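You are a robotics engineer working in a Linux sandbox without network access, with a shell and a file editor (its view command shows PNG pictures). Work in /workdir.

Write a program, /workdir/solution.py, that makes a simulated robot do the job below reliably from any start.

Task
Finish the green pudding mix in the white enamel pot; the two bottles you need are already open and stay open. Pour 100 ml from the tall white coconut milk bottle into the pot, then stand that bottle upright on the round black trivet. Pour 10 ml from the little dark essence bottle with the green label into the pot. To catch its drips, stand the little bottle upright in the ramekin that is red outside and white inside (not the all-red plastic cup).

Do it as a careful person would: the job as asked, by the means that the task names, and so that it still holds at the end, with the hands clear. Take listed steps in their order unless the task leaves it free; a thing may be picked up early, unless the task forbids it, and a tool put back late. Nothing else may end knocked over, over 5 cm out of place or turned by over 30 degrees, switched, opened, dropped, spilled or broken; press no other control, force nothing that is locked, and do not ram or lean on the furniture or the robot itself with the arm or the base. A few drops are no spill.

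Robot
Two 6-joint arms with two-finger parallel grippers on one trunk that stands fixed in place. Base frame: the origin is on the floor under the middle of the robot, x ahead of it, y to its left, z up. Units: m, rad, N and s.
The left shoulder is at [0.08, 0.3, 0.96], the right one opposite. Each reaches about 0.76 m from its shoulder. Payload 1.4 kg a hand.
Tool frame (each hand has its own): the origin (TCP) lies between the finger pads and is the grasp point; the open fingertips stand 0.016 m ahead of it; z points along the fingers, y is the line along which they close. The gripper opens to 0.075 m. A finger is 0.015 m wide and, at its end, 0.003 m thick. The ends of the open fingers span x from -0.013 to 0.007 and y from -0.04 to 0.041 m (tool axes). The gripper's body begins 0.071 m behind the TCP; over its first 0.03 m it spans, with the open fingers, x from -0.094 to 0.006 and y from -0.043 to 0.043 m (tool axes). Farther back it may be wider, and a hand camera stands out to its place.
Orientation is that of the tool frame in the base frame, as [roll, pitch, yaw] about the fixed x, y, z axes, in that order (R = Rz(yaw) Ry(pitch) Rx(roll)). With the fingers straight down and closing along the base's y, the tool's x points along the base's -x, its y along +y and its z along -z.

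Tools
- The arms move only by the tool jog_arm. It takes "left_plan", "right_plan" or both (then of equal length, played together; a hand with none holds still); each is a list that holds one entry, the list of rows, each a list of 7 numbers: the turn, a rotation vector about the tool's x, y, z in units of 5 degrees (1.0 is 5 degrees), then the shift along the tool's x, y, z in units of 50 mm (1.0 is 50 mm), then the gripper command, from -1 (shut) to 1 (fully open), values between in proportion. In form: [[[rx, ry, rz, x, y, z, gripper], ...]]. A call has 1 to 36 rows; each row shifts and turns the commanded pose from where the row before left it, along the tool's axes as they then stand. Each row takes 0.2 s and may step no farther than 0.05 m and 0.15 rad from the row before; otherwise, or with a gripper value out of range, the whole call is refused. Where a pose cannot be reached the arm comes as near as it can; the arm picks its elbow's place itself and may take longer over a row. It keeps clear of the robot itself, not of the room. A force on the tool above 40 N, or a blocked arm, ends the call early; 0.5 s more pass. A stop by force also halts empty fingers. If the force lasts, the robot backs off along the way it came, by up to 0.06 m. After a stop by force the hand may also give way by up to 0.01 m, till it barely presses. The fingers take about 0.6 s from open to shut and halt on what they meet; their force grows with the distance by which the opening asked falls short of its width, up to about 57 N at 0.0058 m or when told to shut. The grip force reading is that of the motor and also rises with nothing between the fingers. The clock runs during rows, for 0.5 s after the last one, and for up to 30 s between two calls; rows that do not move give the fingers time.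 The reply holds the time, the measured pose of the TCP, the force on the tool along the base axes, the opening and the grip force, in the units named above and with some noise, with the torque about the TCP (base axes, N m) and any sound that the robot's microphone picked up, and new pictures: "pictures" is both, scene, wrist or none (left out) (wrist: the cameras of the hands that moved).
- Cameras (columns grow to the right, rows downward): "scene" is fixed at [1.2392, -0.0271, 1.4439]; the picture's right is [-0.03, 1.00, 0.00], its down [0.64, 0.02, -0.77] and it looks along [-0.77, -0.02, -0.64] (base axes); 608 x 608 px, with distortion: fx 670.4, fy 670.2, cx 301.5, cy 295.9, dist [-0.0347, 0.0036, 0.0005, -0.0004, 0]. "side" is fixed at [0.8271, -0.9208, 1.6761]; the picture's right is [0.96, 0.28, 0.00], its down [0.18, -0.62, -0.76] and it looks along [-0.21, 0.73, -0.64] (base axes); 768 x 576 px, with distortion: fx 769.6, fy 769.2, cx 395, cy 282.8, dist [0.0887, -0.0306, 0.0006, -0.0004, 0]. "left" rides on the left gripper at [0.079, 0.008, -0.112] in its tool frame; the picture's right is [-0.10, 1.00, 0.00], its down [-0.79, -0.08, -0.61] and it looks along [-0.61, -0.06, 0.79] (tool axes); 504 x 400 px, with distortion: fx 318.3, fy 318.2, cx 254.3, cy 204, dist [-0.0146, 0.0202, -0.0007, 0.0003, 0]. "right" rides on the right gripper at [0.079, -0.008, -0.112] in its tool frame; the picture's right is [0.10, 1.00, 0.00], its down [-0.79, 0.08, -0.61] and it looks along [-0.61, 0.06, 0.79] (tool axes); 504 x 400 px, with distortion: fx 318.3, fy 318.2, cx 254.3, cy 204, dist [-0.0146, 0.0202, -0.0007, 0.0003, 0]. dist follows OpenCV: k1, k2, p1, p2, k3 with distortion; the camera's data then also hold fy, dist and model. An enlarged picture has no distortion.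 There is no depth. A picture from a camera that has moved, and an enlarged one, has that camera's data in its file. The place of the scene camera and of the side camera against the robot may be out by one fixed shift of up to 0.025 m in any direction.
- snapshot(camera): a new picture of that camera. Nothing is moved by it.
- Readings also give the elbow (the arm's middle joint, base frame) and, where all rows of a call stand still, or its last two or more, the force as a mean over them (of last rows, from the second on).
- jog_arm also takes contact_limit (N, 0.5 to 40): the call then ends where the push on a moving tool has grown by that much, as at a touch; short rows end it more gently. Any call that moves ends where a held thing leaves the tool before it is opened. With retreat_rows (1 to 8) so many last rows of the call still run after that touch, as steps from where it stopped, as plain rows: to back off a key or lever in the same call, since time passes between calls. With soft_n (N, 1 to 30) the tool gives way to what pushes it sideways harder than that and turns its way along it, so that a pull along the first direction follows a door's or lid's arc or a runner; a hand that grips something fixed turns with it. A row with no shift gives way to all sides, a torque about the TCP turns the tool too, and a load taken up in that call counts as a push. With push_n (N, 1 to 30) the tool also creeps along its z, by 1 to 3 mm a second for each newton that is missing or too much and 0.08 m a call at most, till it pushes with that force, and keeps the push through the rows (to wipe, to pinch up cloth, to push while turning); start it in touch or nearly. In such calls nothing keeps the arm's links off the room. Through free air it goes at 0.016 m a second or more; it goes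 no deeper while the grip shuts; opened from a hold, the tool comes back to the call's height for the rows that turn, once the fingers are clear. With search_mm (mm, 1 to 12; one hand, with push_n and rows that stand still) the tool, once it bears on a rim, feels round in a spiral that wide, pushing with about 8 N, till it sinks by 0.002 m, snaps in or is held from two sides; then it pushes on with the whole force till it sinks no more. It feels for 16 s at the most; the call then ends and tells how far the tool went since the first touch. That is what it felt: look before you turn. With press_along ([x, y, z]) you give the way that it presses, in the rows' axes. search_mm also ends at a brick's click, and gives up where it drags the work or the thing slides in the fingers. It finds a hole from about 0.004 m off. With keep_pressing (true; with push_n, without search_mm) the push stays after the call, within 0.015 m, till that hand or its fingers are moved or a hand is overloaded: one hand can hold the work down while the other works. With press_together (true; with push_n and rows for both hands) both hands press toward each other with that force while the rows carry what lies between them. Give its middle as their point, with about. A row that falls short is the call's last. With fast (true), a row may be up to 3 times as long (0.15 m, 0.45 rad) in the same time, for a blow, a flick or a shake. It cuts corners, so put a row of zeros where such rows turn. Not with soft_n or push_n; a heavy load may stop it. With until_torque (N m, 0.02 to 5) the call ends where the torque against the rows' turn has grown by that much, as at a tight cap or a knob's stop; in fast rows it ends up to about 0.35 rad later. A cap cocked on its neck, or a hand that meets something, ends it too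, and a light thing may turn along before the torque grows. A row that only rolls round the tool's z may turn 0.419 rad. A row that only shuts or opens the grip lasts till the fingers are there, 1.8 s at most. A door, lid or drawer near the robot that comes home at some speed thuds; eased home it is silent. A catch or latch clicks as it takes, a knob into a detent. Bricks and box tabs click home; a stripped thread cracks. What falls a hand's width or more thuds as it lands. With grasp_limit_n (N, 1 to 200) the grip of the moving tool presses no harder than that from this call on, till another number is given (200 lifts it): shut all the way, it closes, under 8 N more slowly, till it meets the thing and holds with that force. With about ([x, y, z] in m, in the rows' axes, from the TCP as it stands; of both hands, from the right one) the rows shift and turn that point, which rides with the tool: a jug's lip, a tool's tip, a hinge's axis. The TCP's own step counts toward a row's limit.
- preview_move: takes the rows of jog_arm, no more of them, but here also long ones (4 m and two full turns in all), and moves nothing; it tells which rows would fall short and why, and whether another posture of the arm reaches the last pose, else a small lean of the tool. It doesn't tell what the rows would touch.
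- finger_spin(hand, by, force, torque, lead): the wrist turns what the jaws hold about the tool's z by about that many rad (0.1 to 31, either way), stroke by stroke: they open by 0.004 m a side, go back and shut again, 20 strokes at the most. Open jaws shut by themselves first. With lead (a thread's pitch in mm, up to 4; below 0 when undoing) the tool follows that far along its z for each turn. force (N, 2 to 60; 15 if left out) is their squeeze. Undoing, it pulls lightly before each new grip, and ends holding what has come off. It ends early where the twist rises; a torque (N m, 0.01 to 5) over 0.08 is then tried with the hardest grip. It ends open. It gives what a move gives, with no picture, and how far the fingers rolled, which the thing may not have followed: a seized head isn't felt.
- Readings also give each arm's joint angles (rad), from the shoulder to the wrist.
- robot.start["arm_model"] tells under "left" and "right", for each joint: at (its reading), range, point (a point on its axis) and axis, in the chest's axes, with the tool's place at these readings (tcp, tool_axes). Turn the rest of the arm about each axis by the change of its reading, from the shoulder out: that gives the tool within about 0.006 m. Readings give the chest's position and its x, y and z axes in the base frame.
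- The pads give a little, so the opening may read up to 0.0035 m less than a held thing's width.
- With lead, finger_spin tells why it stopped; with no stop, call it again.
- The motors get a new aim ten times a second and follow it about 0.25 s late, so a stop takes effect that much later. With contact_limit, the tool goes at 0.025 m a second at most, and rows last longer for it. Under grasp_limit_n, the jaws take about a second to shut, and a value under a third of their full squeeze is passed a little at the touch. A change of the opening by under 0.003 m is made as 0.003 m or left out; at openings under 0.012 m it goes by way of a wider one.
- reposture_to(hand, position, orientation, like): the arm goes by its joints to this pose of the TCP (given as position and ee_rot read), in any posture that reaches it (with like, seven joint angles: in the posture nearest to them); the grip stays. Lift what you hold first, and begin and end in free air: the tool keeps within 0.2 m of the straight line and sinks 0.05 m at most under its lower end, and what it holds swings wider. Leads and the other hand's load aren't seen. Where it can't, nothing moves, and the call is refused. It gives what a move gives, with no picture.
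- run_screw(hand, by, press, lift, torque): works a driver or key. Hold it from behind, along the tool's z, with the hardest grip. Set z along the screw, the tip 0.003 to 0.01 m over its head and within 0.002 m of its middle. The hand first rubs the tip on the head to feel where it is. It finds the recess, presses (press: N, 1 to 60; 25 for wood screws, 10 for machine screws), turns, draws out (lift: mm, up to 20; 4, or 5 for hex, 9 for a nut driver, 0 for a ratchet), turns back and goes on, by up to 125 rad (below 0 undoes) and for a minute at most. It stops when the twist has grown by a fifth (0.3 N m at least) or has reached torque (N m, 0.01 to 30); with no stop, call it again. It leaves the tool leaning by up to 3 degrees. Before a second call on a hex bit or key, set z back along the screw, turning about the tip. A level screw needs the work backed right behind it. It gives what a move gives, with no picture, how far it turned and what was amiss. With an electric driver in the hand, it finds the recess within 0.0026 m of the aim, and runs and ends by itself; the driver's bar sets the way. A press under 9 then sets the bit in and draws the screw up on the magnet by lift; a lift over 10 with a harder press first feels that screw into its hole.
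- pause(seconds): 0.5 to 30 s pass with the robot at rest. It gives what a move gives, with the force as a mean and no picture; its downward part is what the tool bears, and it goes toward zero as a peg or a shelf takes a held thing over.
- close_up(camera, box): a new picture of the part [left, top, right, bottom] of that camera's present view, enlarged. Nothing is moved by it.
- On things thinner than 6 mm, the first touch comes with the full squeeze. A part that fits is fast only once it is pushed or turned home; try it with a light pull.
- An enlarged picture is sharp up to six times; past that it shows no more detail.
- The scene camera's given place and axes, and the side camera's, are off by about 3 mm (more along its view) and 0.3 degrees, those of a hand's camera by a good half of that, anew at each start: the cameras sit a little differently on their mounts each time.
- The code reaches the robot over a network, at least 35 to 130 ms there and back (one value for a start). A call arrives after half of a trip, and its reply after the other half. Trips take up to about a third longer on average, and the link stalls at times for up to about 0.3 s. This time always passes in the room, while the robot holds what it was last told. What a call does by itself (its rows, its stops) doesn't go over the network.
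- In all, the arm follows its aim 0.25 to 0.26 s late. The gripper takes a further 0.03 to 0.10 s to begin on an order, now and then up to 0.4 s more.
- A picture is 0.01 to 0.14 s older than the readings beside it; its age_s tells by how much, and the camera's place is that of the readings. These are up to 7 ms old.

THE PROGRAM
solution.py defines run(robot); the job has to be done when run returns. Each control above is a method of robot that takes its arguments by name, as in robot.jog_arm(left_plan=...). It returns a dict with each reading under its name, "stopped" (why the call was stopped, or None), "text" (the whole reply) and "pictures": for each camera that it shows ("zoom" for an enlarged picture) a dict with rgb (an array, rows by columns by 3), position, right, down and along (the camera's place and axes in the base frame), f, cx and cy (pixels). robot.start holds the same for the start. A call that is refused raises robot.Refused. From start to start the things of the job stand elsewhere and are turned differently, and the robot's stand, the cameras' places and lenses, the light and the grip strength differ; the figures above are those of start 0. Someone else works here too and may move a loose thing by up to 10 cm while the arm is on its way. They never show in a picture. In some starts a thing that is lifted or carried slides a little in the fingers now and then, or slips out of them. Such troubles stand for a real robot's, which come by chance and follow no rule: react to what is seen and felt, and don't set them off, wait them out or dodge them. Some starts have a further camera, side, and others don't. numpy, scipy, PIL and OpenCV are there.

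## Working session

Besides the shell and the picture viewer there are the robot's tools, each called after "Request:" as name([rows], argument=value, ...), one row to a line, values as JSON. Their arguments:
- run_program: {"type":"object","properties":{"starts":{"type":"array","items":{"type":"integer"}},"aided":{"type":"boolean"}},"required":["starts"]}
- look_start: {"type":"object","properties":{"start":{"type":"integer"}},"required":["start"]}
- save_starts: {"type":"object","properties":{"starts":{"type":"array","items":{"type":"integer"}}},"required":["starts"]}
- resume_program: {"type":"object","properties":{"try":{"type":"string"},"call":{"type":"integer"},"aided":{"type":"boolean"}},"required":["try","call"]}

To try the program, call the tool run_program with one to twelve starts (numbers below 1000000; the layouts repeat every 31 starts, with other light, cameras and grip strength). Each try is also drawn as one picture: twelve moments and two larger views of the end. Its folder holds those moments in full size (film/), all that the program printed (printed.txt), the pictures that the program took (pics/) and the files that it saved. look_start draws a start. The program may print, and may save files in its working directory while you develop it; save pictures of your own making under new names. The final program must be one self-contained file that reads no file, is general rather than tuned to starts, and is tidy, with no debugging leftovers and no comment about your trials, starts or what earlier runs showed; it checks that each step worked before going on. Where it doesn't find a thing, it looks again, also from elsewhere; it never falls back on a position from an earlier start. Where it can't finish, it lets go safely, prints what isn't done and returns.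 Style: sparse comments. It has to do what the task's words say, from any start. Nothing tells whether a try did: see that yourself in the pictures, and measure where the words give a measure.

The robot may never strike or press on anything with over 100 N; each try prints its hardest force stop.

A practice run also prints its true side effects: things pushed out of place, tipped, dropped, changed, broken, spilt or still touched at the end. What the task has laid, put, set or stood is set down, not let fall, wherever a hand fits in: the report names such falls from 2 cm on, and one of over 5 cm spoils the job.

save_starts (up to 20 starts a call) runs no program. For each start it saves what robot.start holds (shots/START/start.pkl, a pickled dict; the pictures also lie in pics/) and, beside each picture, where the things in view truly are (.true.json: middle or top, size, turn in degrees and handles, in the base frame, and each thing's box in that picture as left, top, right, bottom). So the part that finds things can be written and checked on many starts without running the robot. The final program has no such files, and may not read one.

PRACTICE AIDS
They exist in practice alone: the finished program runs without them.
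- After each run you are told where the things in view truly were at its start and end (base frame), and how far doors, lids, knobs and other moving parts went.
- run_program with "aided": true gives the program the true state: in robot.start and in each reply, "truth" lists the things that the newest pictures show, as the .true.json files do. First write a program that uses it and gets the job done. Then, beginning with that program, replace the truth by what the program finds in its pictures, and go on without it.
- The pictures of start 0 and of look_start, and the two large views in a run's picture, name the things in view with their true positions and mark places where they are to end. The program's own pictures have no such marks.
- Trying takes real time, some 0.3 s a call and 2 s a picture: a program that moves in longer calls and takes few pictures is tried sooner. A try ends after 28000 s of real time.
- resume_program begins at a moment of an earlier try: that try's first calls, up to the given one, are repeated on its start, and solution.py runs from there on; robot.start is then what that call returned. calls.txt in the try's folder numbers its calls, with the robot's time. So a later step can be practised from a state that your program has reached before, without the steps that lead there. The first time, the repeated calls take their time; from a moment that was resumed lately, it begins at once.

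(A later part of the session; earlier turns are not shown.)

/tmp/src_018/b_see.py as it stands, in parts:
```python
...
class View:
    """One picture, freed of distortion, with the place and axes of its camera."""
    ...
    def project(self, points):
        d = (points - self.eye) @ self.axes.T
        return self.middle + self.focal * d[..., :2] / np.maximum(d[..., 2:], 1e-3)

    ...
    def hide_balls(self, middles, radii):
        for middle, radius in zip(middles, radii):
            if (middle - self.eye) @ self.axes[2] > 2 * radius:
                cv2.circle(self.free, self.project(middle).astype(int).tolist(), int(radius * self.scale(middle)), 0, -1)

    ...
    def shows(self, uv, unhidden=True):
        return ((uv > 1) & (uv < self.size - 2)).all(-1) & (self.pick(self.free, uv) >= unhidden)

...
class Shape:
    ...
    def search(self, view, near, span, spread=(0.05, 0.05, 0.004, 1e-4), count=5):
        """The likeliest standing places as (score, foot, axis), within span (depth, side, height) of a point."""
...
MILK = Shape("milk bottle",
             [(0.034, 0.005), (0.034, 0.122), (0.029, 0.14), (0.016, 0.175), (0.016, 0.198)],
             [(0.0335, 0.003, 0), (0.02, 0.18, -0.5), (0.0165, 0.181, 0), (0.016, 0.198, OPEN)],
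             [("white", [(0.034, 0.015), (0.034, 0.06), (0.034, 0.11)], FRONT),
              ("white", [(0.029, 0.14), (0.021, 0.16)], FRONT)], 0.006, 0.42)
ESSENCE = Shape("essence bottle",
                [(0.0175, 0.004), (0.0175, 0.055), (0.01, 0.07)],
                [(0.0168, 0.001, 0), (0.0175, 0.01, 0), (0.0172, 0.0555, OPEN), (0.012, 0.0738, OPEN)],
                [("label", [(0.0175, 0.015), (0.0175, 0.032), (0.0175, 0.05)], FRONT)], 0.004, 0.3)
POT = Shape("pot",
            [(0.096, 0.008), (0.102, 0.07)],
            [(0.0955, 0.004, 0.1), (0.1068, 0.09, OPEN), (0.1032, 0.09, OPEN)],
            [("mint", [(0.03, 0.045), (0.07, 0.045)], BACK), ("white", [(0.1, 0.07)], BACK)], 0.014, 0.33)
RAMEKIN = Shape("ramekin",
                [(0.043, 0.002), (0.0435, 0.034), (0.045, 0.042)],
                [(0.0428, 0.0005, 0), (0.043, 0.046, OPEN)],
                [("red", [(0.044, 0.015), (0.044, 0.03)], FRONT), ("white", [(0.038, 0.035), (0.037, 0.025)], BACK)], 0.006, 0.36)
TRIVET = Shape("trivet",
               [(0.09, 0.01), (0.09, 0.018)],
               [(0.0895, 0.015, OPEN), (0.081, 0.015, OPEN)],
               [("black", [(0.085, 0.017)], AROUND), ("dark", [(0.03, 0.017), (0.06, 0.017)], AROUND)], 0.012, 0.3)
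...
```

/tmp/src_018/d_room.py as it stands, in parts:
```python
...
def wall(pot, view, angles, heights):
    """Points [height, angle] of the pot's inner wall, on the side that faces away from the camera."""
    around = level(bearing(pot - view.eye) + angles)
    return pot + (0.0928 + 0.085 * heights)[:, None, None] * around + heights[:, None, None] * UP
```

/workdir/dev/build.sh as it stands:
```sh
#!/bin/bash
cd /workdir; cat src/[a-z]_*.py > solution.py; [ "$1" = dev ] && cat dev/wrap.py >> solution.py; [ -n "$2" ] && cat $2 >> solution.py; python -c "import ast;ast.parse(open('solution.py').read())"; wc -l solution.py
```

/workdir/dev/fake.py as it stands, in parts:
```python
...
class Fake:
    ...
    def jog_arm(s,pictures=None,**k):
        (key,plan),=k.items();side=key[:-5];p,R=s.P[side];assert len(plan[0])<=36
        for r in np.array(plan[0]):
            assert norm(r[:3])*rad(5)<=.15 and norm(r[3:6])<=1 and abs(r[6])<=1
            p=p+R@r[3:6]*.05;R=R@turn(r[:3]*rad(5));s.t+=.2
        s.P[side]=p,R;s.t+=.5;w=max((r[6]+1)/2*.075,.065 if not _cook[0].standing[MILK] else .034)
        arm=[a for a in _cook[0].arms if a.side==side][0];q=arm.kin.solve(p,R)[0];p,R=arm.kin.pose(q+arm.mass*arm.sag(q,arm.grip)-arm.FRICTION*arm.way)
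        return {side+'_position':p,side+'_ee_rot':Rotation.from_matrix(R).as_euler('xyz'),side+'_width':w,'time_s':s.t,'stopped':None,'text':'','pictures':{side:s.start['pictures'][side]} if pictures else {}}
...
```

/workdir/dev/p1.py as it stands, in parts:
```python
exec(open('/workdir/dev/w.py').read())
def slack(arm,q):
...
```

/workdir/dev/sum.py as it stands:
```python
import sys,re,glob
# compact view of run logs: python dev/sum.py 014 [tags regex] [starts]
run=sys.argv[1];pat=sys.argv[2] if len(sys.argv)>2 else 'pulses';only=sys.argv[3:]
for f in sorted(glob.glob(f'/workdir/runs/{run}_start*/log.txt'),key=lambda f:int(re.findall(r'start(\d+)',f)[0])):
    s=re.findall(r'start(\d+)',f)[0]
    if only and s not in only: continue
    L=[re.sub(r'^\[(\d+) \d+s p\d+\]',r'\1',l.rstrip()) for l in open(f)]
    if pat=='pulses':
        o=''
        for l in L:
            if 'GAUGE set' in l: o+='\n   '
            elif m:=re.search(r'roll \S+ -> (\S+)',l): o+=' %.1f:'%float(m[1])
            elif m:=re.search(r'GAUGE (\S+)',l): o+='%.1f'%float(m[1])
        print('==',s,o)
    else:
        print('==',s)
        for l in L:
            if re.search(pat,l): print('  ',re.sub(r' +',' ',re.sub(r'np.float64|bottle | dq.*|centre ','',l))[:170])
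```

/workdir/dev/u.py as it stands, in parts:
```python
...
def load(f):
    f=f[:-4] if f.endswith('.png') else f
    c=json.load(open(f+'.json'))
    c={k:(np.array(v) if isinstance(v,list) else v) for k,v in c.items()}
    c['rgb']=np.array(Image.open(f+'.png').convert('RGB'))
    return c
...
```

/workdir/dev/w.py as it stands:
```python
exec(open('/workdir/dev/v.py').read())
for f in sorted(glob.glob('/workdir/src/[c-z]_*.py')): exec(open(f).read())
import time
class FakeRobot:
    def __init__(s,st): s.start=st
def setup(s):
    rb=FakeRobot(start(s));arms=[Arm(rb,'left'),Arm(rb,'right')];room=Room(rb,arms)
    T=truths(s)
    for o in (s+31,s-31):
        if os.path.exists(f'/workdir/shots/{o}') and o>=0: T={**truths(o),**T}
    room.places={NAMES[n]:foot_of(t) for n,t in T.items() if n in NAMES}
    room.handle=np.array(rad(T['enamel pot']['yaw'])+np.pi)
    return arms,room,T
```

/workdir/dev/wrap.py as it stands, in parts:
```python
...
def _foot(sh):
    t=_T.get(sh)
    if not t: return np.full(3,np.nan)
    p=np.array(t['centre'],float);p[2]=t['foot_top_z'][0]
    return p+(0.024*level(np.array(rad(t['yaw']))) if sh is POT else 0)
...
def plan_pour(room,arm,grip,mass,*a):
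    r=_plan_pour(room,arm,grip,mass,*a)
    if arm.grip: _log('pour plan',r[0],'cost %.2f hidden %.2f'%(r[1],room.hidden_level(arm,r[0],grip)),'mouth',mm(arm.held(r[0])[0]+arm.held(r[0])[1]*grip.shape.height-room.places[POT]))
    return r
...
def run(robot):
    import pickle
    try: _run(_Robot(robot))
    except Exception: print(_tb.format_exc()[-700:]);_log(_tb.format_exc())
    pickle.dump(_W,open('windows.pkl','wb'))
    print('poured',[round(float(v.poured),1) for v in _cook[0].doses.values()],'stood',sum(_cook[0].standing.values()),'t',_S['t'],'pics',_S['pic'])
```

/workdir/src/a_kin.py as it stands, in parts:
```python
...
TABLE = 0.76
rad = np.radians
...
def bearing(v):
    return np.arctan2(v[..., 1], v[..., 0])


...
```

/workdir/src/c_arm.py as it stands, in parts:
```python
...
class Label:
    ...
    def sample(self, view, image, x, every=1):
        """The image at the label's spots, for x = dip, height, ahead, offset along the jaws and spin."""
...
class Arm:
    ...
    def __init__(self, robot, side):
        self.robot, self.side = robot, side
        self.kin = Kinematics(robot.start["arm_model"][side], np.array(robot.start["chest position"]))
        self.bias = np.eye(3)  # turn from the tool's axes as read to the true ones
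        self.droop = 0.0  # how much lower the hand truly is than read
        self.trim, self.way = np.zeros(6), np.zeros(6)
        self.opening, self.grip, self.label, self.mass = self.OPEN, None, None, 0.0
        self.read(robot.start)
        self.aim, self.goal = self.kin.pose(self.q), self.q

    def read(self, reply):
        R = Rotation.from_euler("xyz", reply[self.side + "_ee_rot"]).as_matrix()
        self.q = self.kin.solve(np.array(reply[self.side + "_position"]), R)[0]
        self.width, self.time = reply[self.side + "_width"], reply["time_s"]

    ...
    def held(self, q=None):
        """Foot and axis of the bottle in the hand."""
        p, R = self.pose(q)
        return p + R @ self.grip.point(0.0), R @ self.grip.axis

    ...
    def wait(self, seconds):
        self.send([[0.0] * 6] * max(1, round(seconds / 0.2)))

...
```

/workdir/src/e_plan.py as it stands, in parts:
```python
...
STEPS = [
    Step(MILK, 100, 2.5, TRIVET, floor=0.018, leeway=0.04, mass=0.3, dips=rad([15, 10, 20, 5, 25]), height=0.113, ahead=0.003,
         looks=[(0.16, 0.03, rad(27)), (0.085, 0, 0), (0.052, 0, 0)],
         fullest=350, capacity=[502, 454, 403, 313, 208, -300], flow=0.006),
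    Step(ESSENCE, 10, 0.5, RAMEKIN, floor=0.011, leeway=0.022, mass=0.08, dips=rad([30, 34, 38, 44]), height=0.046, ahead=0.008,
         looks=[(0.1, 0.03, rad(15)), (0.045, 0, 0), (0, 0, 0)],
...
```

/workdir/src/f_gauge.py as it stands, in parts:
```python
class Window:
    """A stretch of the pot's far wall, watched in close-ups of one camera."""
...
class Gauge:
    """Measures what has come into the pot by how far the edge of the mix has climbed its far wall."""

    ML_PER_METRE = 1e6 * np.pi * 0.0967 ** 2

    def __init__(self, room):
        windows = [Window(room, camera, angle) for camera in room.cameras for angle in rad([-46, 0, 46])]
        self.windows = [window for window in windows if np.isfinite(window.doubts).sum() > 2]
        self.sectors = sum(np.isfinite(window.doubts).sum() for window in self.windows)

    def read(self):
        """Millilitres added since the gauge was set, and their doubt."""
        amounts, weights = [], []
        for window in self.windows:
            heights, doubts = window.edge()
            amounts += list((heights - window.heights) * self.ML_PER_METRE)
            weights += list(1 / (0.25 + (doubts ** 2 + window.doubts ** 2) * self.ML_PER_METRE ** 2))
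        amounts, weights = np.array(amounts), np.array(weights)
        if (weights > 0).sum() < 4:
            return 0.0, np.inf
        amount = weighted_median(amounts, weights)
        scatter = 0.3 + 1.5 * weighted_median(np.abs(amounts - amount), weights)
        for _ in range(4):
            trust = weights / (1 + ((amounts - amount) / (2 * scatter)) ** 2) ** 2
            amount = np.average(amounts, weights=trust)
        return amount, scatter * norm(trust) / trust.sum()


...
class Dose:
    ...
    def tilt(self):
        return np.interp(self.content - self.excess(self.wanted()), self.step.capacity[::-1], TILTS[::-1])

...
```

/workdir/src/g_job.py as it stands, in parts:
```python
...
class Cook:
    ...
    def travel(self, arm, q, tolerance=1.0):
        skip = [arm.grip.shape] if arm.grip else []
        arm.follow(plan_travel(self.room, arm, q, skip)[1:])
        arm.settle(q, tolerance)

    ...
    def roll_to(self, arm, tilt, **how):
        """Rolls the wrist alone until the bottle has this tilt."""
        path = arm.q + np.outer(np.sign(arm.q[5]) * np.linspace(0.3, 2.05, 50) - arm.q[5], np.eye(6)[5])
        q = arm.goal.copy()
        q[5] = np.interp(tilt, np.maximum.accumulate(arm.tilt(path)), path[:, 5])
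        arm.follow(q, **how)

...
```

```bash
cd /workdir && cat > dev/cams.py <<'E'
import re,glob,sys,numpy as np
for f in sorted(sum((glob.glob(f'/workdir/runs/{r}_start*/log.txt') for r in sys.argv[1:]),[])):
    acc=[];out=[];first=None
    for l in open(f):
        if m:=re.search(r'window (\w+) (\d+) (\S+) (\S+)',l): acc.append((m[1][:2],int(m[2]),float(m[3])))
        elif 'GAUGE set' in l:
            if first is not None: break
            first=[a for a in acc if a[1]>2];acc=[]
        elif m:=re.search(r'GAUGE (\S+) ',l): last=acc;acc=[];g=float(m[1])
    print(f.split('/')[3],'%.1f'%g,' '.join('%s%d:%.1f/%.0f'%(a[0],a[1],a[2],(b[2]-a[2])*29.38) for a,b in zip(first,last) if a[1]>9))
E
python dev/cams.py 021 019
```

```text
019_start11 103.4 sc12:43.3/106 sc11:43.8/106 sc12:42.9/103 si12:43.4/103 si12:44.2/103 si11:43.4/106
019_start16 98.8 si12:44.3/97 si12:43.8/109
019_start17 105.0 sc12:44.0/103 sc12:44.2/106 sc12:43.5/106 si12:44.5/109 si12:45.1/106 si12:44.4/106
019_start18 105.2 sc12:44.6/112 sc12:45.0/106 sc12:44.2/106 si12:44.5/106 si12:44.6/112 si12:44.0/106
019_start19 103.0 sc12:42.5/103 si12:41.4/100 si12:41.7/103 si11:40.8/103
019_start2 102.4 sc12:41.6/100 sc12:42.2/103 sc12:40.9/103
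019_start20 98.2 sc12:43.4/97 sc12:44.5/100 sc12:43.9/103 si11:43.7/97 si12:42.9/100 si12:40.9/97
019_start3 100.0 sc12:43.1/103 sc12:43.9/100 sc12:43.6/94 si12:44.0/100 si12:44.5/103 si12:43.8/100
019_start5 99.1 sc12:43.0/100 sc12:43.6/100 sc11:42.7/-29 si12:43.3/100 si12:44.0/100 si12:42.9/100
019_start6 105.5 sc12:44.1/109 sc12:44.4/109 sc11:43.7/112 si12:43.3/106 si12:43.8/103 si12:42.6/106
019_start8 101.9 sc12:42.9/100 sc12:43.4/103 sc12:42.0/100 si12:43.9/103 si12:44.4/103 si12:43.7/103
019_start9 100.0 sc12:44.0/109 sc12:44.8/103 sc12:44.3/100 si12:44.3/100 si12:45.0/100 si12:44.3/97
021_start16 98.5 si12:44.3/100 si12:43.8/109
021_start3 102.8 sc12:43.2/103 sc12:43.9/103 sc12:43.6/100 si12:44.0/103 si12:44.5/106 si12:43.8/103
021_start9 103.4 sc12:44.0/112 sc12:44.8/106 sc12:44.3/103 si12:44.3/106 si12:45.0/103 si12:44.3/103
```

```bash
cd /workdir && sed -i 's/np.pi \* 0.0967 \*\* 2/np.pi * 0.0947 ** 2/' src/f_gauge.py && cat > dev/x_cal.py <<'E'
POUR=False
import copy
def _dump(c,arm):
    global minimise
    room=c.room;real=room.places[POT];dummy=copy.copy(POT);room.places[dummy]=real;h=room.handle;room.handle=None
    room.places[POT]=np.r_[(room.places[TRIVET] if arm.grip.shape is MILK else room.places[RAMEKIN]*.3+.7*room.places[ESSENCE]+[.03,0.05,0])[:2],TABLE+0.06]
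    old=minimise;minimise=lambda f,lo,hi,n:old(f,[lo[0],-.2,-.03,-.03,*lo[4:]],[hi[0],-.12,.03,.03,*hi[4:]],n)
    rest,cost=plan_pour(room,arm,arm.grip,arm.mass,0.0);minimise=old;c.travel(arm,rest)
    for t in (90,100,130): c.roll_to(arm,rad(t),pace=0.5,wait=1.0,mass=arm.mass*0.6)
    arm.wait(18);print('dumped',arm.grip.shape.name,'at tilt %.0f'%np.degrees(arm.tilt()),'mouth',(arm.held()[0]+arm.held()[1]*arm.grip.shape.height).round(2))
    raise SystemError('end of experiment')
def _place(c,arm,step):
    if step.bottle is _which(): _dump(c,arm)
    _place0(c,arm,step)
_place0=Cook.place;Cook.place=_place
_which=lambda:_S.setdefault('which',MILK if _foot(MILK)[0]>.74 else ESSENCE)
_survey=Cook.survey
def survey(c):
    _survey(c);_which()
    if not POUR:
        for d in c.doses.values(): d.poured=d.step.millilitres
        if _which() is ESSENCE: del STEPS[0]
Cook.survey=survey
E
sed -i 's/print(_tb.format_exc()\[-700:\]);/print(_tb.format_exc()[-700:] if "end of exp" not in _tb.format_exc() else "");/' dev/wrap.py; dev/build.sh dev dev/x_cal.py && python dev/fake.py 3
```

```text
1421 solution.py
3 Stopped: the essence bottle could not be grasped
Not done: the essence bottle is not seen standing at the ramekin
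poured [100.0, 10.0] stood 0 t 85.90000000000046 pics 58
```

```bash
cd /workdir && sed -i 's/room.places\[RAMEKIN\]\*.3+.7\*room.places\[ESSENCE\]+\[.03,0.05,0\]/room.places[ESSENCE]+[.02,0.03,0]/' dev/x_cal.py && dev/build.sh dev dev/x_cal.py && sed "s/.065 if not _cook\[0\].standing\[MILK\] else .034/.034/" dev/fake.py > /tmp/f2.py && python /tmp/f2.py 3
```

```text
1421 solution.py
3 dumped essence bottle at tilt 116 mouth [0.37 0.11 1.05]

poured [100.0, 10.0] stood 0 t 53.90000000000022 pics 22
```

Request:
run_program(starts=[2,11,3,6,19], aided=true)

```text
start 2: the program ran to its end; ended at 76 s after 42 calls; force stops 0; side effects: coconut milk tipped; spilled 261 ml or g; coconut milk is still touched; something was spilt; picture: runs/022_start2/film.png
truly, at the start (base frame, m): coconut milk bottle middle [0.757, -0.064, 0.859], turned -45.0 degrees; enamel pot middle [0.678, 0.172, 0.806], turned -34.0 degrees; trivet top [0.581, -0.134, 0.778], turned 150.0 degrees; pandan essence bottle middle [0.362, 0.086, 0.805], turned 113.0 degrees; ramekin middle [0.389, -0.035, 0.783], turned 59.0 degrees; fluted pudding mould middle [0.423, 0.409, 0.795], turned -45.0 degrees; lid middle [0.622, 0.368, 0.767], turned -45.0 degrees; gas knob middle [0.224, 0.492, 0.807], turned to 0.0 degrees (shut 0.0, open 170.0); trivet middle [0.581, -0.134, 0.769], turned 150.0 degrees; banana slice middle [0.567, 0.519, 0.768], turned -167.0 degrees; cartridge lock middle [0.366, 0.596, 0.798], slid to 0.0 (shut 0.0, open 0.01); cartridge cover middle [0.347, 0.604, 0.842], turned to -0.0 degrees (shut 0.0, open 120.0); banana slice middle [0.547, 0.548, 0.768], turned -150.0 degrees; banana slice middle [0.601, 0.51, 0.768], turned -178.0 degrees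; gas cartridge middle [0.33, 0.599, 0.807], turned -45.0 degrees; banana slice middle [0.58, 0.553, 0.768], turned -141.0 degrees
truly, at the end (base frame, m): coconut milk bottle middle [0.623, -0.227, 1.055], turned 64.0 degrees; enamel pot middle [0.678, 0.172, 0.806], turned -34.0 degrees; trivet top [0.581, -0.134, 0.778], turned 150.0 degrees; pandan essence bottle middle [0.362, 0.086, 0.805], turned 113.0 degrees; ramekin middle [0.389, -0.035, 0.783], turned 59.0 degrees; gas knob middle [0.224, 0.492, 0.807], turned to 0.0 degrees (shut 0.0, open 170.0); cartridge cover middle [0.347, 0.604, 0.842], turned to -0.0 degrees (shut 0.0, open 120.0); gas cartridge middle [0.33, 0.599, 0.807], turned -45.0 degrees; cartridge lock middle [0.366, 0.596, 0.798], slid to 0.0 (shut 0.0, open 0.01); trivet middle [0.581, -0.134, 0.769], turned 150.0 degrees; fluted pudding mould middle [0.423, 0.409, 0.795], turned -45.0 degrees; table gas stove middle [0.233, 0.679, 0.816], turned -45.0 degrees; banana slice middle [0.547, 0.548, 0.768], turned -150.0 degrees; banana slice middle [0.55, 0.582, 0.768], turned 125.0 degrees; banana slice middle [0.567, 0.519, 0.768], turned -167.0 degrees; banana slice middle [0.58, 0.553, 0.768], turned -141.0 degrees
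truly, parts that move: gas knob turns from 0 (shut) to 170 (open) degrees: 0 at the start, 0 to 0 on the way, 0 at the end; cartridge lock slides from 0 (shut) to 10 (open) mm: 0 at the start, 0 to 0 on the way, 0 at the end; cartridge cover turns from 0 (shut) to 120 (open) degrees: -0 at the start, -0 to -0 on the way, -0 at the end
dumped milk bottle at tilt 116 mouth [ 0.58 -0.14  1.03]

poured [100.0, 10.0] stood 0 t 76.2 pics 29

start 11: the program ran to its end; ended at 69 s after 38 calls; force stops 0; side effects: coconut milk tipped; spilled 225 ml or g; coconut milk is still touched; something was spilt; picture: runs/022_start11/film.png
truly, at the start (base frame, m): coconut milk bottle middle [0.766, -0.093, 0.859], turned -51.0 degrees; enamel pot middle [0.758, 0.134, 0.806], turned -45.0 degrees; trivet top [0.654, -0.213, 0.778], turned 34.0 degrees; pandan essence bottle middle [0.549, 0.064, 0.805], turned -9.0 degrees; ramekin middle [0.441, -0.006, 0.783], turned 127.0 degrees; fluted pudding mould middle [0.458, 0.373, 0.795], turned -45.0 degrees; gas knob middle [0.26, 0.456, 0.807], turned to 0.0 degrees (shut 0.0, open 170.0); cartridge cover middle [0.382, 0.569, 0.842], turned to -0.0 degrees (shut 0.0, open 120.0); cartridge lock middle [0.402, 0.56, 0.798], slid to 0.0 (shut 0.0, open 0.01); lid middle [0.658, 0.332, 0.767], turned -45.0 degrees; trivet middle [0.654, -0.213, 0.769], turned 34.0 degrees; banana slice middle [0.602, 0.484, 0.768], turned -167.0 degrees; banana slice middle [0.582, 0.512, 0.768], turned -150.0 degrees; banana slice middle [0.636, 0.475, 0.768], turned -178.0 degrees; banana slice middle [0.615, 0.518, 0.768], turned -141.0 degrees; banana slice middle [0.585, 0.547, 0.768], turned 125.0 degrees
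truly, at the end (base frame, m): coconut milk bottle middle [0.649, -0.109, 1.057], turned 33.0 degrees; enamel pot middle [0.758, 0.134, 0.806], turned -45.0 degrees; trivet top [0.654, -0.213, 0.778], turned 34.0 degrees; pandan essence bottle middle [0.549, 0.064, 0.805], turned -9.0 degrees; ramekin middle [0.441, -0.006, 0.783], turned 127.0 degrees; gas knob middle [0.26, 0.456, 0.807], turned to 0.0 degrees (shut 0.0, open 170.0); cartridge cover middle [0.382, 0.569, 0.842], turned to -0.0 degrees (shut 0.0, open 120.0); cartridge lock middle [0.402, 0.56, 0.798], slid to 0.0 (shut 0.0, open 0.01); trivet middle [0.654, -0.213, 0.769], turned 34.0 degrees; table gas stove middle [0.269, 0.643, 0.816], turned -45.0 degrees; fluted pudding mould middle [0.458, 0.373, 0.795], turned -45.0 degrees; lid middle [0.905, -0.014, 0.768], turned -45.0 degrees; banana slice middle [0.582, 0.512, 0.768], turned -150.0 degrees; banana slice middle [0.585, 0.547, 0.768], turned 125.0 degrees; banana slice middle [0.602, 0.484, 0.768], turned -167.0 degrees; banana slice middle [0.615, 0.518, 0.768], turned -141.0 degrees
truly, parts that move: gas knob turns from 0 (shut) to 170 (open) degrees: 0 at the start, 0 to 0 on the way, 0 at the end; cartridge cover turns from 0 (shut) to 120 (open) degrees: -0 at the start, -0 to -0 on the way, -0 at the end; cartridge lock slides from 0 (shut) to 10 (open) mm: 0 at the start, 0 to 0 on the way, 0 at the end
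dumped milk bottle at tilt 116 mouth [ 0.65 -0.2   1.02]

poured [100.0, 10.0] stood 0 t 69.3 pics 27

start 3: the program ran to its end; ended at 72 s after 40 calls; force stops 0; side effects: pandan tipped; spilled 24 ml or g; pandan is still touched; something was spilt; picture: runs/022_start3/film.png
truly, at the start (base frame, m): coconut milk bottle middle [0.721, -0.099, 0.859], turned -45.0 degrees; enamel pot middle [0.631, 0.112, 0.806], turned 40.0 degrees; trivet top [0.559, -0.22, 0.778], turned 54.0 degrees; pandan essence bottle middle [0.39, 0.093, 0.805], turned 65.0 degrees; ramekin middle [0.322, -0.011, 0.783], turned 69.0 degrees; fluted pudding mould middle [0.387, 0.373, 0.795], turned -45.0 degrees; trivet middle [0.559, -0.22, 0.769], turned 54.0 degrees; lid middle [0.587, 0.332, 0.767], turned -45.0 degrees; banana slice middle [0.531, 0.484, 0.768], turned -167.0 degrees; banana slice middle [0.511, 0.512, 0.768], turned -150.0 degrees; banana slice middle [0.565, 0.475, 0.768], turned -178.0 degrees; gas knob middle [0.189, 0.456, 0.807], turned to 0.0 degrees (shut 0.0, open 170.0); cartridge lock middle [0.331, 0.56, 0.798], slid to 0.0 (shut 0.0, open 0.01); cartridge cover middle [0.312, 0.569, 0.842], turned to -0.0 degrees (shut 0.0, open 120.0); banana slice middle [0.544, 0.518, 0.768], turned -141.0 degrees; banana slice middle [0.515, 0.547, 0.768], turned 125.0 degrees
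truly, at the end (base frame, m): coconut milk bottle middle [0.721, -0.099, 0.859], turned -45.0 degrees; enamel pot middle [0.631, 0.112, 0.806], turned 40.0 degrees; trivet top [0.559, -0.22, 0.778], turned 54.0 degrees; pandan essence bottle middle [0.365, 0.094, 1.059], turned -127.0 degrees; ramekin middle [0.322, -0.011, 0.783], turned 69.0 degrees; fluted pudding mould middle [0.387, 0.373, 0.795], turned -45.0 degrees; lid middle [0.587, 0.332, 0.767], turned -45.0 degrees
truly, parts that move: gas knob turns from 0 (shut) to 170 (open) degrees: 0 at the start, 0 to 0 on the way, 0 at the end; cartridge lock slides from 0 (shut) to 10 (open) mm: 0 at the start, 0 to 0 on the way, 0 at the end; cartridge cover turns from 0 (shut) to 120 (open) degrees: -0 at the start, -0 to -0 on the way, -0 at the end
dumped essence bottle at tilt 114 mouth [0.38 0.12 1.04]

poured [100.0, 10.0] stood 0 t 72.3 pics 28

start 6: the program ran to its end; ended at 70 s after 38 calls; force stops 0; side effects: pandan tipped; spilled 24 ml or g; pandan is still touched; something was spilt; picture: runs/022_start6/film.png
truly, at the start (base frame, m): coconut milk bottle middle [0.721, -0.099, 0.859], turned -45.0 degrees; enamel pot middle [0.687, 0.134, 0.806], turned -45.0 degrees; trivet top [0.656, -0.252, 0.778], turned -35.0 degrees; pandan essence bottle middle [0.34, 0.112, 0.805], turned 140.0 degrees; ramekin middle [0.484, -0.035, 0.783], turned -41.0 degrees; fluted pudding mould middle [0.387, 0.373, 0.795], turned -45.0 degrees; lid middle [0.587, 0.332, 0.767], turned -45.0 degrees; banana slice middle [0.531, 0.484, 0.768], turned -167.0 degrees; gas knob middle [0.189, 0.456, 0.807], turned to 0.0 degrees (shut 0.0, open 170.0); banana slice middle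 [0.511, 0.512, 0.768], turned -150.0 degrees; banana slice middle [0.565, 0.475, 0.768], turned -178.0 degrees; cartridge lock middle [0.331, 0.56, 0.798], slid to 0.0 (shut 0.0, open 0.01); cartridge cover middle [0.312, 0.569, 0.842], turned to -0.0 degrees (shut 0.0, open 120.0); trivet middle [0.656, -0.252, 0.769], turned -35.0 degrees; banana slice middle [0.544, 0.518, 0.768], turned -141.0 degrees; banana slice middle [0.515, 0.547, 0.768], turned 125.0 degrees
truly, at the end (base frame, m): coconut milk bottle middle [0.721, -0.099, 0.859], turned -45.0 degrees; enamel pot middle [0.687, 0.134, 0.806], turned -45.0 degrees; trivet top [0.656, -0.252, 0.778], turned -35.0 degrees; pandan essence bottle middle [0.339, 0.193, 1.072], turned 143.0 degrees; ramekin middle [0.484, -0.035, 0.783], turned -41.0 degrees; fluted pudding mould middle [0.387, 0.373, 0.795], turned -45.0 degrees; gas knob middle [0.189, 0.456, 0.807], turned to 0.0 degrees (shut 0.0, open 170.0); lid middle [0.587, 0.332, 0.767], turned -45.0 degrees; cartridge cover middle [0.312, 0.569, 0.842], turned to -0.0 degrees (shut 0.0, open 120.0)
truly, parts that move: gas knob turns from 0 (shut) to 170 (open) degrees: 0 at the start, 0 to 0 on the way, 0 at the end; cartridge lock slides from 0 (shut) to 10 (open) mm: 0 at the start, 0 to 0 on the way, 0 at the end; cartridge cover turns from 0 (shut) to 120 (open) degrees: -0 at the start, -0 to -0 on the way, -0 at the end
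dumped essence bottle at tilt 113 mouth [0.34 0.17 1.05]

poured [100.0, 10.0] stood 0 t 70.1 pics 27

start 19: the program ran to its end; ended at 71 s after 42 calls; force stops 0; side effects: pandan tipped; spilled 24 ml or g; pandan is still touched; something was spilt; picture: runs/022_start19/film.png
truly, at the start (base frame, m): coconut milk bottle middle [0.64, -0.18, 0.859], turned -90.0 degrees; enamel pot middle [0.741, 0.02, 0.806], turned -102.0 degrees; trivet top [0.459, -0.133, 0.778], turned 60.0 degrees; pandan essence bottle middle [0.483, 0.258, 0.805], turned 132.0 degrees; ramekin middle [0.409, 0.139, 0.783], turned 171.0 degrees; trivet middle [0.459, -0.133, 0.769], turned 60.0 degrees; ladle middle [0.675, -0.367, 0.802], turned -101.0 degrees; fluted pudding mould middle [0.738, 0.39, 0.795], turned -90.0 degrees; gas knob middle [0.656, 0.589, 0.807], turned to 0.0 degrees (shut 0.0, open 170.0); spoon middle [0.77, -0.35, 0.769], turned -90.0 degrees; lid middle [0.78, -0.2, 0.768], turned -90.0 degrees
truly, at the end (base frame, m): coconut milk bottle middle [0.64, -0.18, 0.859], turned -90.0 degrees; enamel pot middle [0.741, 0.02, 0.806], turned -102.0 degrees; trivet top [0.459, -0.133, 0.778], turned 60.0 degrees; pandan essence bottle middle [0.507, 0.233, 1.033], turned -136.0 degrees; ramekin middle [0.409, 0.139, 0.783], turned 171.0 degrees; fluted pudding mould middle [0.738, 0.39, 0.795], turned -90.0 degrees; lid middle [0.85, 0.22, 0.767], turned -90.0 degrees; trivet middle [0.459, -0.133, 0.769], turned 60.0 degrees
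truly, parts that move: gas knob turns from 0 (shut) to 170 (open) degrees: 0 at the start, 0 to 0 on the way, 0 at the end
dumped essence bottle at tilt 116 mouth [0.49 0.25 1.03]

poured [100.0, 10.0] stood 0 t 71.3 pics 30
```

```bash
cd /workdir && sed -i 's/^POUR=False/POUR=True/' dev/x_cal.py && dev/build.sh dev dev/x_cal.py
```

```text
1421 solution.py
```

Request:
run_program(starts=[2,11,3,6,19], aided=true)

```text
start 2: the program ran to its end; ended at 136 s after 94 calls; force stops 0; side effects: coconut milk tipped; spilled 163 ml or g; coconut milk is still touched; something was spilt; picture: runs/023_start2/film.png
truly, at the start (base frame, m): coconut milk bottle middle [0.757, -0.064, 0.859], turned -45.0 degrees; enamel pot middle [0.678, 0.172, 0.806], turned -34.0 degrees; trivet top [0.581, -0.134, 0.778], turned 150.0 degrees; pandan essence bottle middle [0.362, 0.086, 0.805], turned 113.0 degrees; ramekin middle [0.389, -0.035, 0.783], turned 59.0 degrees; fluted pudding mould middle [0.423, 0.409, 0.795], turned -45.0 degrees; lid middle [0.622, 0.368, 0.767], turned -45.0 degrees; gas knob middle [0.224, 0.492, 0.807], turned to 0.0 degrees (shut 0.0, open 170.0); trivet middle [0.581, -0.134, 0.769], turned 150.0 degrees; banana slice middle [0.567, 0.519, 0.768], turned -167.0 degrees; cartridge lock middle [0.366, 0.596, 0.798], slid to 0.0 (shut 0.0, open 0.01); cartridge cover middle [0.347, 0.604, 0.842], turned to -0.0 degrees (shut 0.0, open 120.0); banana slice middle [0.547, 0.548, 0.768], turned -150.0 degrees; banana slice middle [0.601, 0.51, 0.768], turned -178.0 degrees; gas cartridge middle [0.33, 0.599, 0.807], turned -45.0 degrees; banana slice middle [0.58, 0.553, 0.768], turned -141.0 degrees
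truly, at the end (base frame, m): coconut milk bottle middle [0.595, -0.024, 1.043], turned 49.0 degrees; enamel pot middle [0.678, 0.172, 0.806], turned -33.0 degrees; trivet top [0.581, -0.134, 0.778], turned 150.0 degrees; pandan essence bottle middle [0.362, 0.086, 0.805], turned 113.0 degrees; ramekin middle [0.389, -0.035, 0.783], turned 59.0 degrees; gas knob middle [0.224, 0.492, 0.807], turned to 0.0 degrees (shut 0.0, open 170.0); cartridge cover middle [0.347, 0.604, 0.842], turned to -0.0 degrees (shut 0.0, open 120.0); gas cartridge middle [0.33, 0.599, 0.807], turned -45.0 degrees; trivet middle [0.581, -0.134, 0.769], turned 150.0 degrees; cartridge lock middle [0.366, 0.596, 0.798], slid to 0.0 (shut 0.0, open 0.01); fluted pudding mould middle [0.423, 0.409, 0.795], turned -45.0 degrees; table gas stove middle [0.233, 0.679, 0.816], turned -45.0 degrees; lid middle [0.87, 0.021, 0.768], turned -45.0 degrees; banana slice middle [0.547, 0.548, 0.768], turned -150.0 degrees; banana slice middle [0.55, 0.582, 0.768], turned 125.0 degrees; banana slice middle [0.567, 0.519, 0.768], turned -167.0 degrees
truly, parts that move: gas knob turns from 0 (shut) to 170 (open) degrees: 0 at the start, 0 to 0 on the way, 0 at the end; cartridge lock slides from 0 (shut) to 10 (open) mm: 0 at the start, 0 to 0 on the way, 0 at the end; cartridge cover turns from 0 (shut) to 120 (open) degrees: -0 at the start, -0 to -0 on the way, -0 at the end
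dumped milk bottle at tilt 120 mouth [ 0.58 -0.11  1.01]

poured [98.8, 0.0] stood 0 t 136.3 pics 68

start 11: the program ran to its end; ended at 149 s after 104 calls; force stops 0; side effects: coconut milk tipped; spilled 124 ml or g; coconut milk is still touched; something was spilt; picture: runs/023_start11/film.png
truly, at the start (base frame, m): coconut milk bottle middle [0.766, -0.093, 0.859], turned -51.0 degrees; enamel pot middle [0.758, 0.134, 0.806], turned -45.0 degrees; trivet top [0.654, -0.213, 0.778], turned 34.0 degrees; pandan essence bottle middle [0.549, 0.064, 0.805], turned -9.0 degrees; ramekin middle [0.441, -0.006, 0.783], turned 127.0 degrees; fluted pudding mould middle [0.458, 0.373, 0.795], turned -45.0 degrees; gas knob middle [0.26, 0.456, 0.807], turned to 0.0 degrees (shut 0.0, open 170.0); cartridge cover middle [0.382, 0.569, 0.842], turned to -0.0 degrees (shut 0.0, open 120.0); cartridge lock middle [0.402, 0.56, 0.798], slid to 0.0 (shut 0.0, open 0.01); lid middle [0.658, 0.332, 0.767], turned -45.0 degrees; trivet middle [0.654, -0.213, 0.769], turned 34.0 degrees; banana slice middle [0.602, 0.484, 0.768], turned -167.0 degrees; banana slice middle [0.582, 0.512, 0.768], turned -150.0 degrees; banana slice middle [0.636, 0.475, 0.768], turned -178.0 degrees; banana slice middle [0.615, 0.518, 0.768], turned -141.0 degrees; banana slice middle [0.585, 0.547, 0.768], turned 125.0 degrees
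truly, at the end (base frame, m): coconut milk bottle middle [0.665, -0.095, 1.054], turned 25.0 degrees; enamel pot middle [0.758, 0.134, 0.806], turned -45.0 degrees; trivet top [0.654, -0.213, 0.778], turned 34.0 degrees; pandan essence bottle middle [0.549, 0.064, 0.805], turned -9.0 degrees; ramekin middle [0.441, -0.006, 0.783], turned 127.0 degrees; gas knob middle [0.26, 0.456, 0.807], turned to 0.0 degrees (shut 0.0, open 170.0); cartridge cover middle [0.382, 0.569, 0.842], turned to -0.0 degrees (shut 0.0, open 120.0); cartridge lock middle [0.402, 0.56, 0.798], slid to 0.0 (shut 0.0, open 0.01); trivet middle [0.654, -0.213, 0.769], turned 34.0 degrees; table gas stove middle [0.269, 0.643, 0.816], turned -45.0 degrees; fluted pudding mould middle [0.458, 0.373, 0.795], turned -45.0 degrees; lid middle [0.905, -0.014, 0.768], turned -45.0 degrees; banana slice middle [0.582, 0.512, 0.768], turned -150.0 degrees; banana slice middle [0.585, 0.547, 0.768], turned 125.0 degrees; banana slice middle [0.602, 0.484, 0.768], turned -167.0 degrees; banana slice middle [0.615, 0.518, 0.768], turned -141.0 degrees
truly, parts that move: gas knob turns from 0 (shut) to 170 (open) degrees: 0 at the start, 0 to 0 on the way, 0 at the end; cartridge cover turns from 0 (shut) to 120 (open) degrees: -0 at the start, -0 to -0 on the way, -0 at the end; cartridge lock slides from 0 (shut) to 10 (open) mm: 0 at the start, 0 to 0 on the way, 0 at the end
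dumped milk bottle at tilt 117 mouth [ 0.66 -0.19  1.02]

poured [100.8, 0.0] stood 0 t 148.9 pics 74

start 3: the program ran to its end; ended at 284 s after 230 calls; force stops 0; side effects: pandan tipped; spilled 12 ml or g; pandan is still touched; something was spilt; picture: runs/023_start3/film.png
truly, at the start (base frame, m): coconut milk bottle middle [0.721, -0.099, 0.859], turned -45.0 degrees; enamel pot middle [0.631, 0.112, 0.806], turned 40.0 degrees; trivet top [0.559, -0.22, 0.778], turned 54.0 degrees; pandan essence bottle middle [0.39, 0.093, 0.805], turned 65.0 degrees; ramekin middle [0.322, -0.011, 0.783], turned 69.0 degrees; fluted pudding mould middle [0.387, 0.373, 0.795], turned -45.0 degrees; trivet middle [0.559, -0.22, 0.769], turned 54.0 degrees; lid middle [0.587, 0.332, 0.767], turned -45.0 degrees; banana slice middle [0.531, 0.484, 0.768], turned -167.0 degrees; banana slice middle [0.511, 0.512, 0.768], turned -150.0 degrees; banana slice middle [0.565, 0.475, 0.768], turned -178.0 degrees; gas knob middle [0.189, 0.456, 0.807], turned to 0.0 degrees (shut 0.0, open 170.0); cartridge lock middle [0.331, 0.56, 0.798], slid to 0.0 (shut 0.0, open 0.01); cartridge cover middle [0.312, 0.569, 0.842], turned to -0.0 degrees (shut 0.0, open 120.0); banana slice middle [0.544, 0.518, 0.768], turned -141.0 degrees; banana slice middle [0.515, 0.547, 0.768], turned 125.0 degrees
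truly, at the end (base frame, m): coconut milk bottle middle [0.557, -0.221, 0.877], turned -41.0 degrees; enamel pot middle [0.631, 0.112, 0.806], turned 40.0 degrees; trivet top [0.559, -0.22, 0.778], turned 54.0 degrees; pandan essence bottle middle [0.375, 0.088, 1.075], turned -118.0 degrees; ramekin middle [0.322, -0.011, 0.783], turned 69.0 degrees; fluted pudding mould middle [0.387, 0.373, 0.795], turned -45.0 degrees; lid middle [0.587, 0.332, 0.767], turned -45.0 degrees
truly, parts that move: gas knob turns from 0 (shut) to 170 (open) degrees: 0 at the start, 0 to 0 on the way, 0 at the end; cartridge lock slides from 0 (shut) to 10 (open) mm: 0 at the start, 0 to 0 on the way, 0 at the end; cartridge cover turns from 0 (shut) to 120 (open) degrees: -0 at the start, -0 to -0 on the way, -0 at the end; agar box flap turns from 0 (shut) to 150 (open) degrees: -0 at the start, -0 to -0 on the way, -0 at the end
dumped essence bottle at tilt 114 mouth [0.39 0.11 1.05]

poured [99.5, 10.4] stood 1 t 284.4 pics 168

start 6: the program ran to its end; ended at 262 s after 208 calls; force stops 0; side effects: pandan tipped; spilled 12 ml or g; pandan is still touched; something was spilt; picture: runs/023_start6/film.png
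truly, at the start (base frame, m): coconut milk bottle middle [0.721, -0.099, 0.859], turned -45.0 degrees; enamel pot middle [0.687, 0.134, 0.806], turned -45.0 degrees; trivet top [0.656, -0.252, 0.778], turned -35.0 degrees; pandan essence bottle middle [0.34, 0.112, 0.805], turned 140.0 degrees; ramekin middle [0.484, -0.035, 0.783], turned -41.0 degrees; fluted pudding mould middle [0.387, 0.373, 0.795], turned -45.0 degrees; lid middle [0.587, 0.332, 0.767], turned -45.0 degrees; banana slice middle [0.531, 0.484, 0.768], turned -167.0 degrees; gas knob middle [0.189, 0.456, 0.807], turned to 0.0 degrees (shut 0.0, open 170.0); banana slice middle [0.511, 0.512, 0.768], turned -150.0 degrees; banana slice middle [0.565, 0.475, 0.768], turned -178.0 degrees; cartridge lock middle [0.331, 0.56, 0.798], slid to 0.0 (shut 0.0, open 0.01); cartridge cover middle [0.312, 0.569, 0.842], turned to -0.0 degrees (shut 0.0, open 120.0); trivet middle [0.656, -0.252, 0.769], turned -35.0 degrees; banana slice middle [0.544, 0.518, 0.768], turned -141.0 degrees; banana slice middle [0.515, 0.547, 0.768], turned 125.0 degrees
truly, at the end (base frame, m): coconut milk bottle middle [0.658, -0.248, 0.877], turned -57.0 degrees; enamel pot middle [0.687, 0.134, 0.806], turned -45.0 degrees; pandan essence bottle middle [0.314, 0.161, 1.036], turned -30.0 degrees; ramekin middle [0.484, -0.035, 0.783], turned -41.0 degrees; cartridge cover middle [0.312, 0.569, 0.842], turned to -0.0 degrees (shut 0.0, open 120.0); gas knob middle [0.189, 0.456, 0.807], turned to 0.0 degrees (shut 0.0, open 170.0); cartridge lock middle [0.331, 0.56, 0.798], slid to 0.0 (shut 0.0, open 0.01); table gas stove middle [0.198, 0.643, 0.816], turned -45.0 degrees; fluted pudding mould middle [0.387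, 0.373, 0.795], turned -45.0 degrees; banana slice middle [0.511, 0.512, 0.768], turned -150.0 degrees; banana slice middle [0.515, 0.547, 0.768], turned 125.0 degrees; banana slice middle [0.531, 0.484, 0.768], turned -167.0 degrees; banana slice middle [0.544, 0.518, 0.768], turned -141.0 degrees; banana slice middle [0.539, 0.572, 0.768], turned 68.0 degrees; plate for the banana slices middle [0.561, 0.525, 0.77], turned -45.0 degrees; banana slice middle [0.565, 0.475, 0.768], turned -178.0 degrees
truly, parts that move: gas knob turns from 0 (shut) to 170 (open) degrees: 0 at the start, 0 to 0 on the way, 0 at the end; cartridge lock slides from 0 (shut) to 10 (open) mm: 0 at the start, 0 to 0 on the way, 0 at the end; cartridge cover turns from 0 (shut) to 120 (open) degrees: -0 at the start, -0 to -0 on the way, -0 at the end; agar box flap turns from 0 (shut) to 150 (open) degrees: -0 at the start, -0 to -0 on the way, -0 at the end
dumped essence bottle at tilt 116 mouth [0.33 0.14 1.03]

poured [100.7, 9.9] stood 1 t 262.3 pics 152

start 19: the program ran to its end; ended at 286 s after 218 calls; force stops 0; side effects: pandan tipped; spilled 13 ml or g; pandan is still touched; something was spilt; picture: runs/023_start19/film.png
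truly, at the start (base frame, m): coconut milk bottle middle [0.64, -0.18, 0.859], turned -90.0 degrees; enamel pot middle [0.741, 0.02, 0.806], turned -102.0 degrees; trivet top [0.459, -0.133, 0.778], turned 60.0 degrees; pandan essence bottle middle [0.483, 0.258, 0.805], turned 132.0 degrees; ramekin middle [0.409, 0.139, 0.783], turned 171.0 degrees; trivet middle [0.459, -0.133, 0.769], turned 60.0 degrees; ladle middle [0.675, -0.367, 0.802], turned -101.0 degrees; fluted pudding mould middle [0.738, 0.39, 0.795], turned -90.0 degrees; gas knob middle [0.656, 0.589, 0.807], turned to 0.0 degrees (shut 0.0, open 170.0); spoon middle [0.77, -0.35, 0.769], turned -90.0 degrees; lid middle [0.78, -0.2, 0.768], turned -90.0 degrees
truly, at the end (base frame, m): coconut milk bottle middle [0.457, -0.129, 0.877], turned -90.0 degrees; enamel pot middle [0.741, 0.02, 0.806], turned -102.0 degrees; pandan essence bottle middle [0.511, 0.243, 1.038], turned -127.0 degrees; ramekin middle [0.409, 0.139, 0.783], turned 171.0 degrees; fluted pudding mould middle [0.738, 0.39, 0.795], turned -90.0 degrees; lid middle [0.85, 0.22, 0.767], turned -90.0 degrees; gas knob middle [0.656, 0.589, 0.807], turned to 0.0 degrees (shut 0.0, open 170.0)
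truly, parts that move: gas knob turns from 0 (shut) to 170 (open) degrees: 0 at the start, 0 to 0 on the way, 0 at the end; agar box flap turns from 0 (shut) to 150 (open) degrees: -0 at the start, -0 to -0 on the way, -0 at the end
dumped essence bottle at tilt 118 mouth [0.49 0.26 1.04]

poured [98.0, 10.0] stood 1 t 285.5 pics 155
```

```bash
cd /workdir; python dev/sum.py 023 pulses 3 6 19; ls runs/023_start3/pics | sed -n '200,206p'; cat > dev/g1.py <<'E'
exec(open('/workdir/dev/w.py').read())
def strips(run):
    """{(camera,window index): [(go, rgb[sector,height], usable)]} for each gauge of the run"""
    W=pickle.load(open(f'/workdir/runs/{run}/windows.pkl','rb'));files=sorted(glob.glob(f'/workdir/runs/{run}/pics/*.png'))
    out={}
    for n,cam,pts,eye,pot,balls,go in W:
        f=[x for x in files if os.path.basename(x).startswith('%03d_'%(n-OFF)) and 'zoom' in x]
        c=load(f[0]);v=View(c,eye-c['position'])
        class V: pass
        V.eye=eye
        a=bearing(pts[:,0].mean(0)-pot)-bearing(pot-eye);a=rad(46)*round(np.arctan2(np.sin(a),np.cos(a))/rad(46))
        for m,r in balls: v.hide_balls(m,r+0.008)
        P=wall(pot,V,a+rad(np.arange(-24,24,.25)),Window.HEIGHTS).swapaxes(0,1);uv=v.project(P)
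        rgb=v.sample(v.rgb,uv).reshape(12,16,-1,3);ok=(v.shows(uv).reshape(12,16,-1)&(rgb.max(-1)<250)).all(1)
        out.setdefault((cam,round(np.degrees(a)),tuple(pot.round(5))),[]).append((go,rgb,ok,f[0]))
    return out
E
python - <<'E'
import pickle,glob,os
W=pickle.load(open('/workdir/runs/023_start3/windows.pkl','rb'));print([w[0] for w in W][:14],[w[0] for w in W][-3:])
f=[os.path.basename(x)[:-4] for x in sorted(glob.glob('/workdir/runs/023_start3/pics/*.png'))];print(len(f),f[:4],f[24:40],f[-5:])
E
```

```text
== 3 
    81.6:0.0 85.2:10.0 87.7:45.0 89.3:75.7 90.1:94.6 89.9:99.5
    80.2:0.0 82.8:0.0 85.8:5.1 87.4:6.0 89.4:8.9 89.4:8.9 90.4:10.3 89.4: 100.2: 114.4:
== 6 
    82.0:1.5 85.3:38.9 87.4:80.2 87.9:100.7
    80.2:-0.0 82.9:-0.0 85.8:3.3 87.9:5.3 89.7:7.3 90.7:8.5 91.3:9.4 91.2:9.9 89.7: 99.7: 115.6:
== 19 
    82.0:-0.0 85.2:18.8 87.4:55.8 88.6:82.9 89.1:98.0
    80.1:0.1 82.5:0.1 85.3:0.0 88.4:3.5 90.5:6.4 91.9:8.2 92.3:8.2 93.5:10.0 90.1: 99.8: 117.6:
153_side.png
154_left.json
154_left.png
157_left.json
157_left.png
160_left.json
160_left.png
[32, 33, 34, 35, 36, 37, 39, 40, 41, 42, 43, 44, 46, 47] [165, 166, 167]
168 ['000_left', '000_right', '000_scene', '000_side'] ['037_right', '038_scene', '039_scene', '040_side', '043_scene', '044_side', '047_right', '048_zoom', '050_zoom', '051_zoom', '052_zoom', '053_zoom', '054_zoom', '058_right', '060_zoom', '061_zoom'] ['247_zoom', '248_zoom', '249_zoom', '250_zoom', '251_scene']
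```

```bash
cd /workdir && sed -i "s/f=\[x for x in files if os.path.basename(x).startswith('%03d_'%(n-OFF)) and 'zoom' in x\]/f=[files[n-1]];assert 'zoom' in f[0],f/" dev/g1.py && cat > dev/g2.py <<'E'
exec(open('/workdir/dev/g1.py').read())
np.set_printoptions(precision=1,suppress=True,linewidth=200)
S=strips(sys.argv[1]);keys=list(S)[-6:];ims=[]
for k in keys:
    L=S[k]
    if len(L)<3: continue
    o=[]
    for go,rgb,ok,f in L:
        p=rgb[4:8].mean((0,1));c=np.log(p[:,2]+15)-np.log(p[:,1]+15);i=np.argmax(np.where(np.arange(len(c))>120,ndimage.gaussian_filter1d(c,5,order=1),0)[:230])
        o.append('%s/%s'%(p[i-25:i-15].mean(0).round().astype(int),p[i+15:i+25].mean(0).round().astype(int)))
    print(k[:2],o[0],o[len(o)//2],o[-1])
    if k[1]==0: ims+=[np.array(Image.open(L[j][3]).convert('RGB').resize((380,380))) for j in (0,len(L)//2,-1)]
Image.fromarray(np.vstack([np.hstack(ims[:3]),np.hstack(ims[3:6])])).save('/workdir/dev/m.png')
E
python dev/g2.py 023_start3
```

```text
('scene', -46) [ 89 173 145]/[ 85 139 136] [ 84 152 132]/[ 85 138 135] [ 84 153 133]/[ 85 138 136]
('scene', 0) [132 216 188]/[137 197 191] [135 202 170]/[157 207 192] [121 195 166]/[130 192 182]
('scene', 46) [127 219 195]/[161 215 216] [118 202 183]/[160 215 215] [117 201 183]/[160 214 215]
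('side', -46) [ 98 187 175]/[124 182 191] [ 88 169 161]/[124 182 191] [ 88 169 160]/[124 182 191]
('side', 0) [ 95 183 171]/[113 174 182] [ 74 154 142]/[113 173 181] [ 73 153 141]/[113 173 182]
('side', 46) [34 76 63]/[42 83 81] [27 58 49]/[42 81 80] [27 59 50]/[42 82 81]
```

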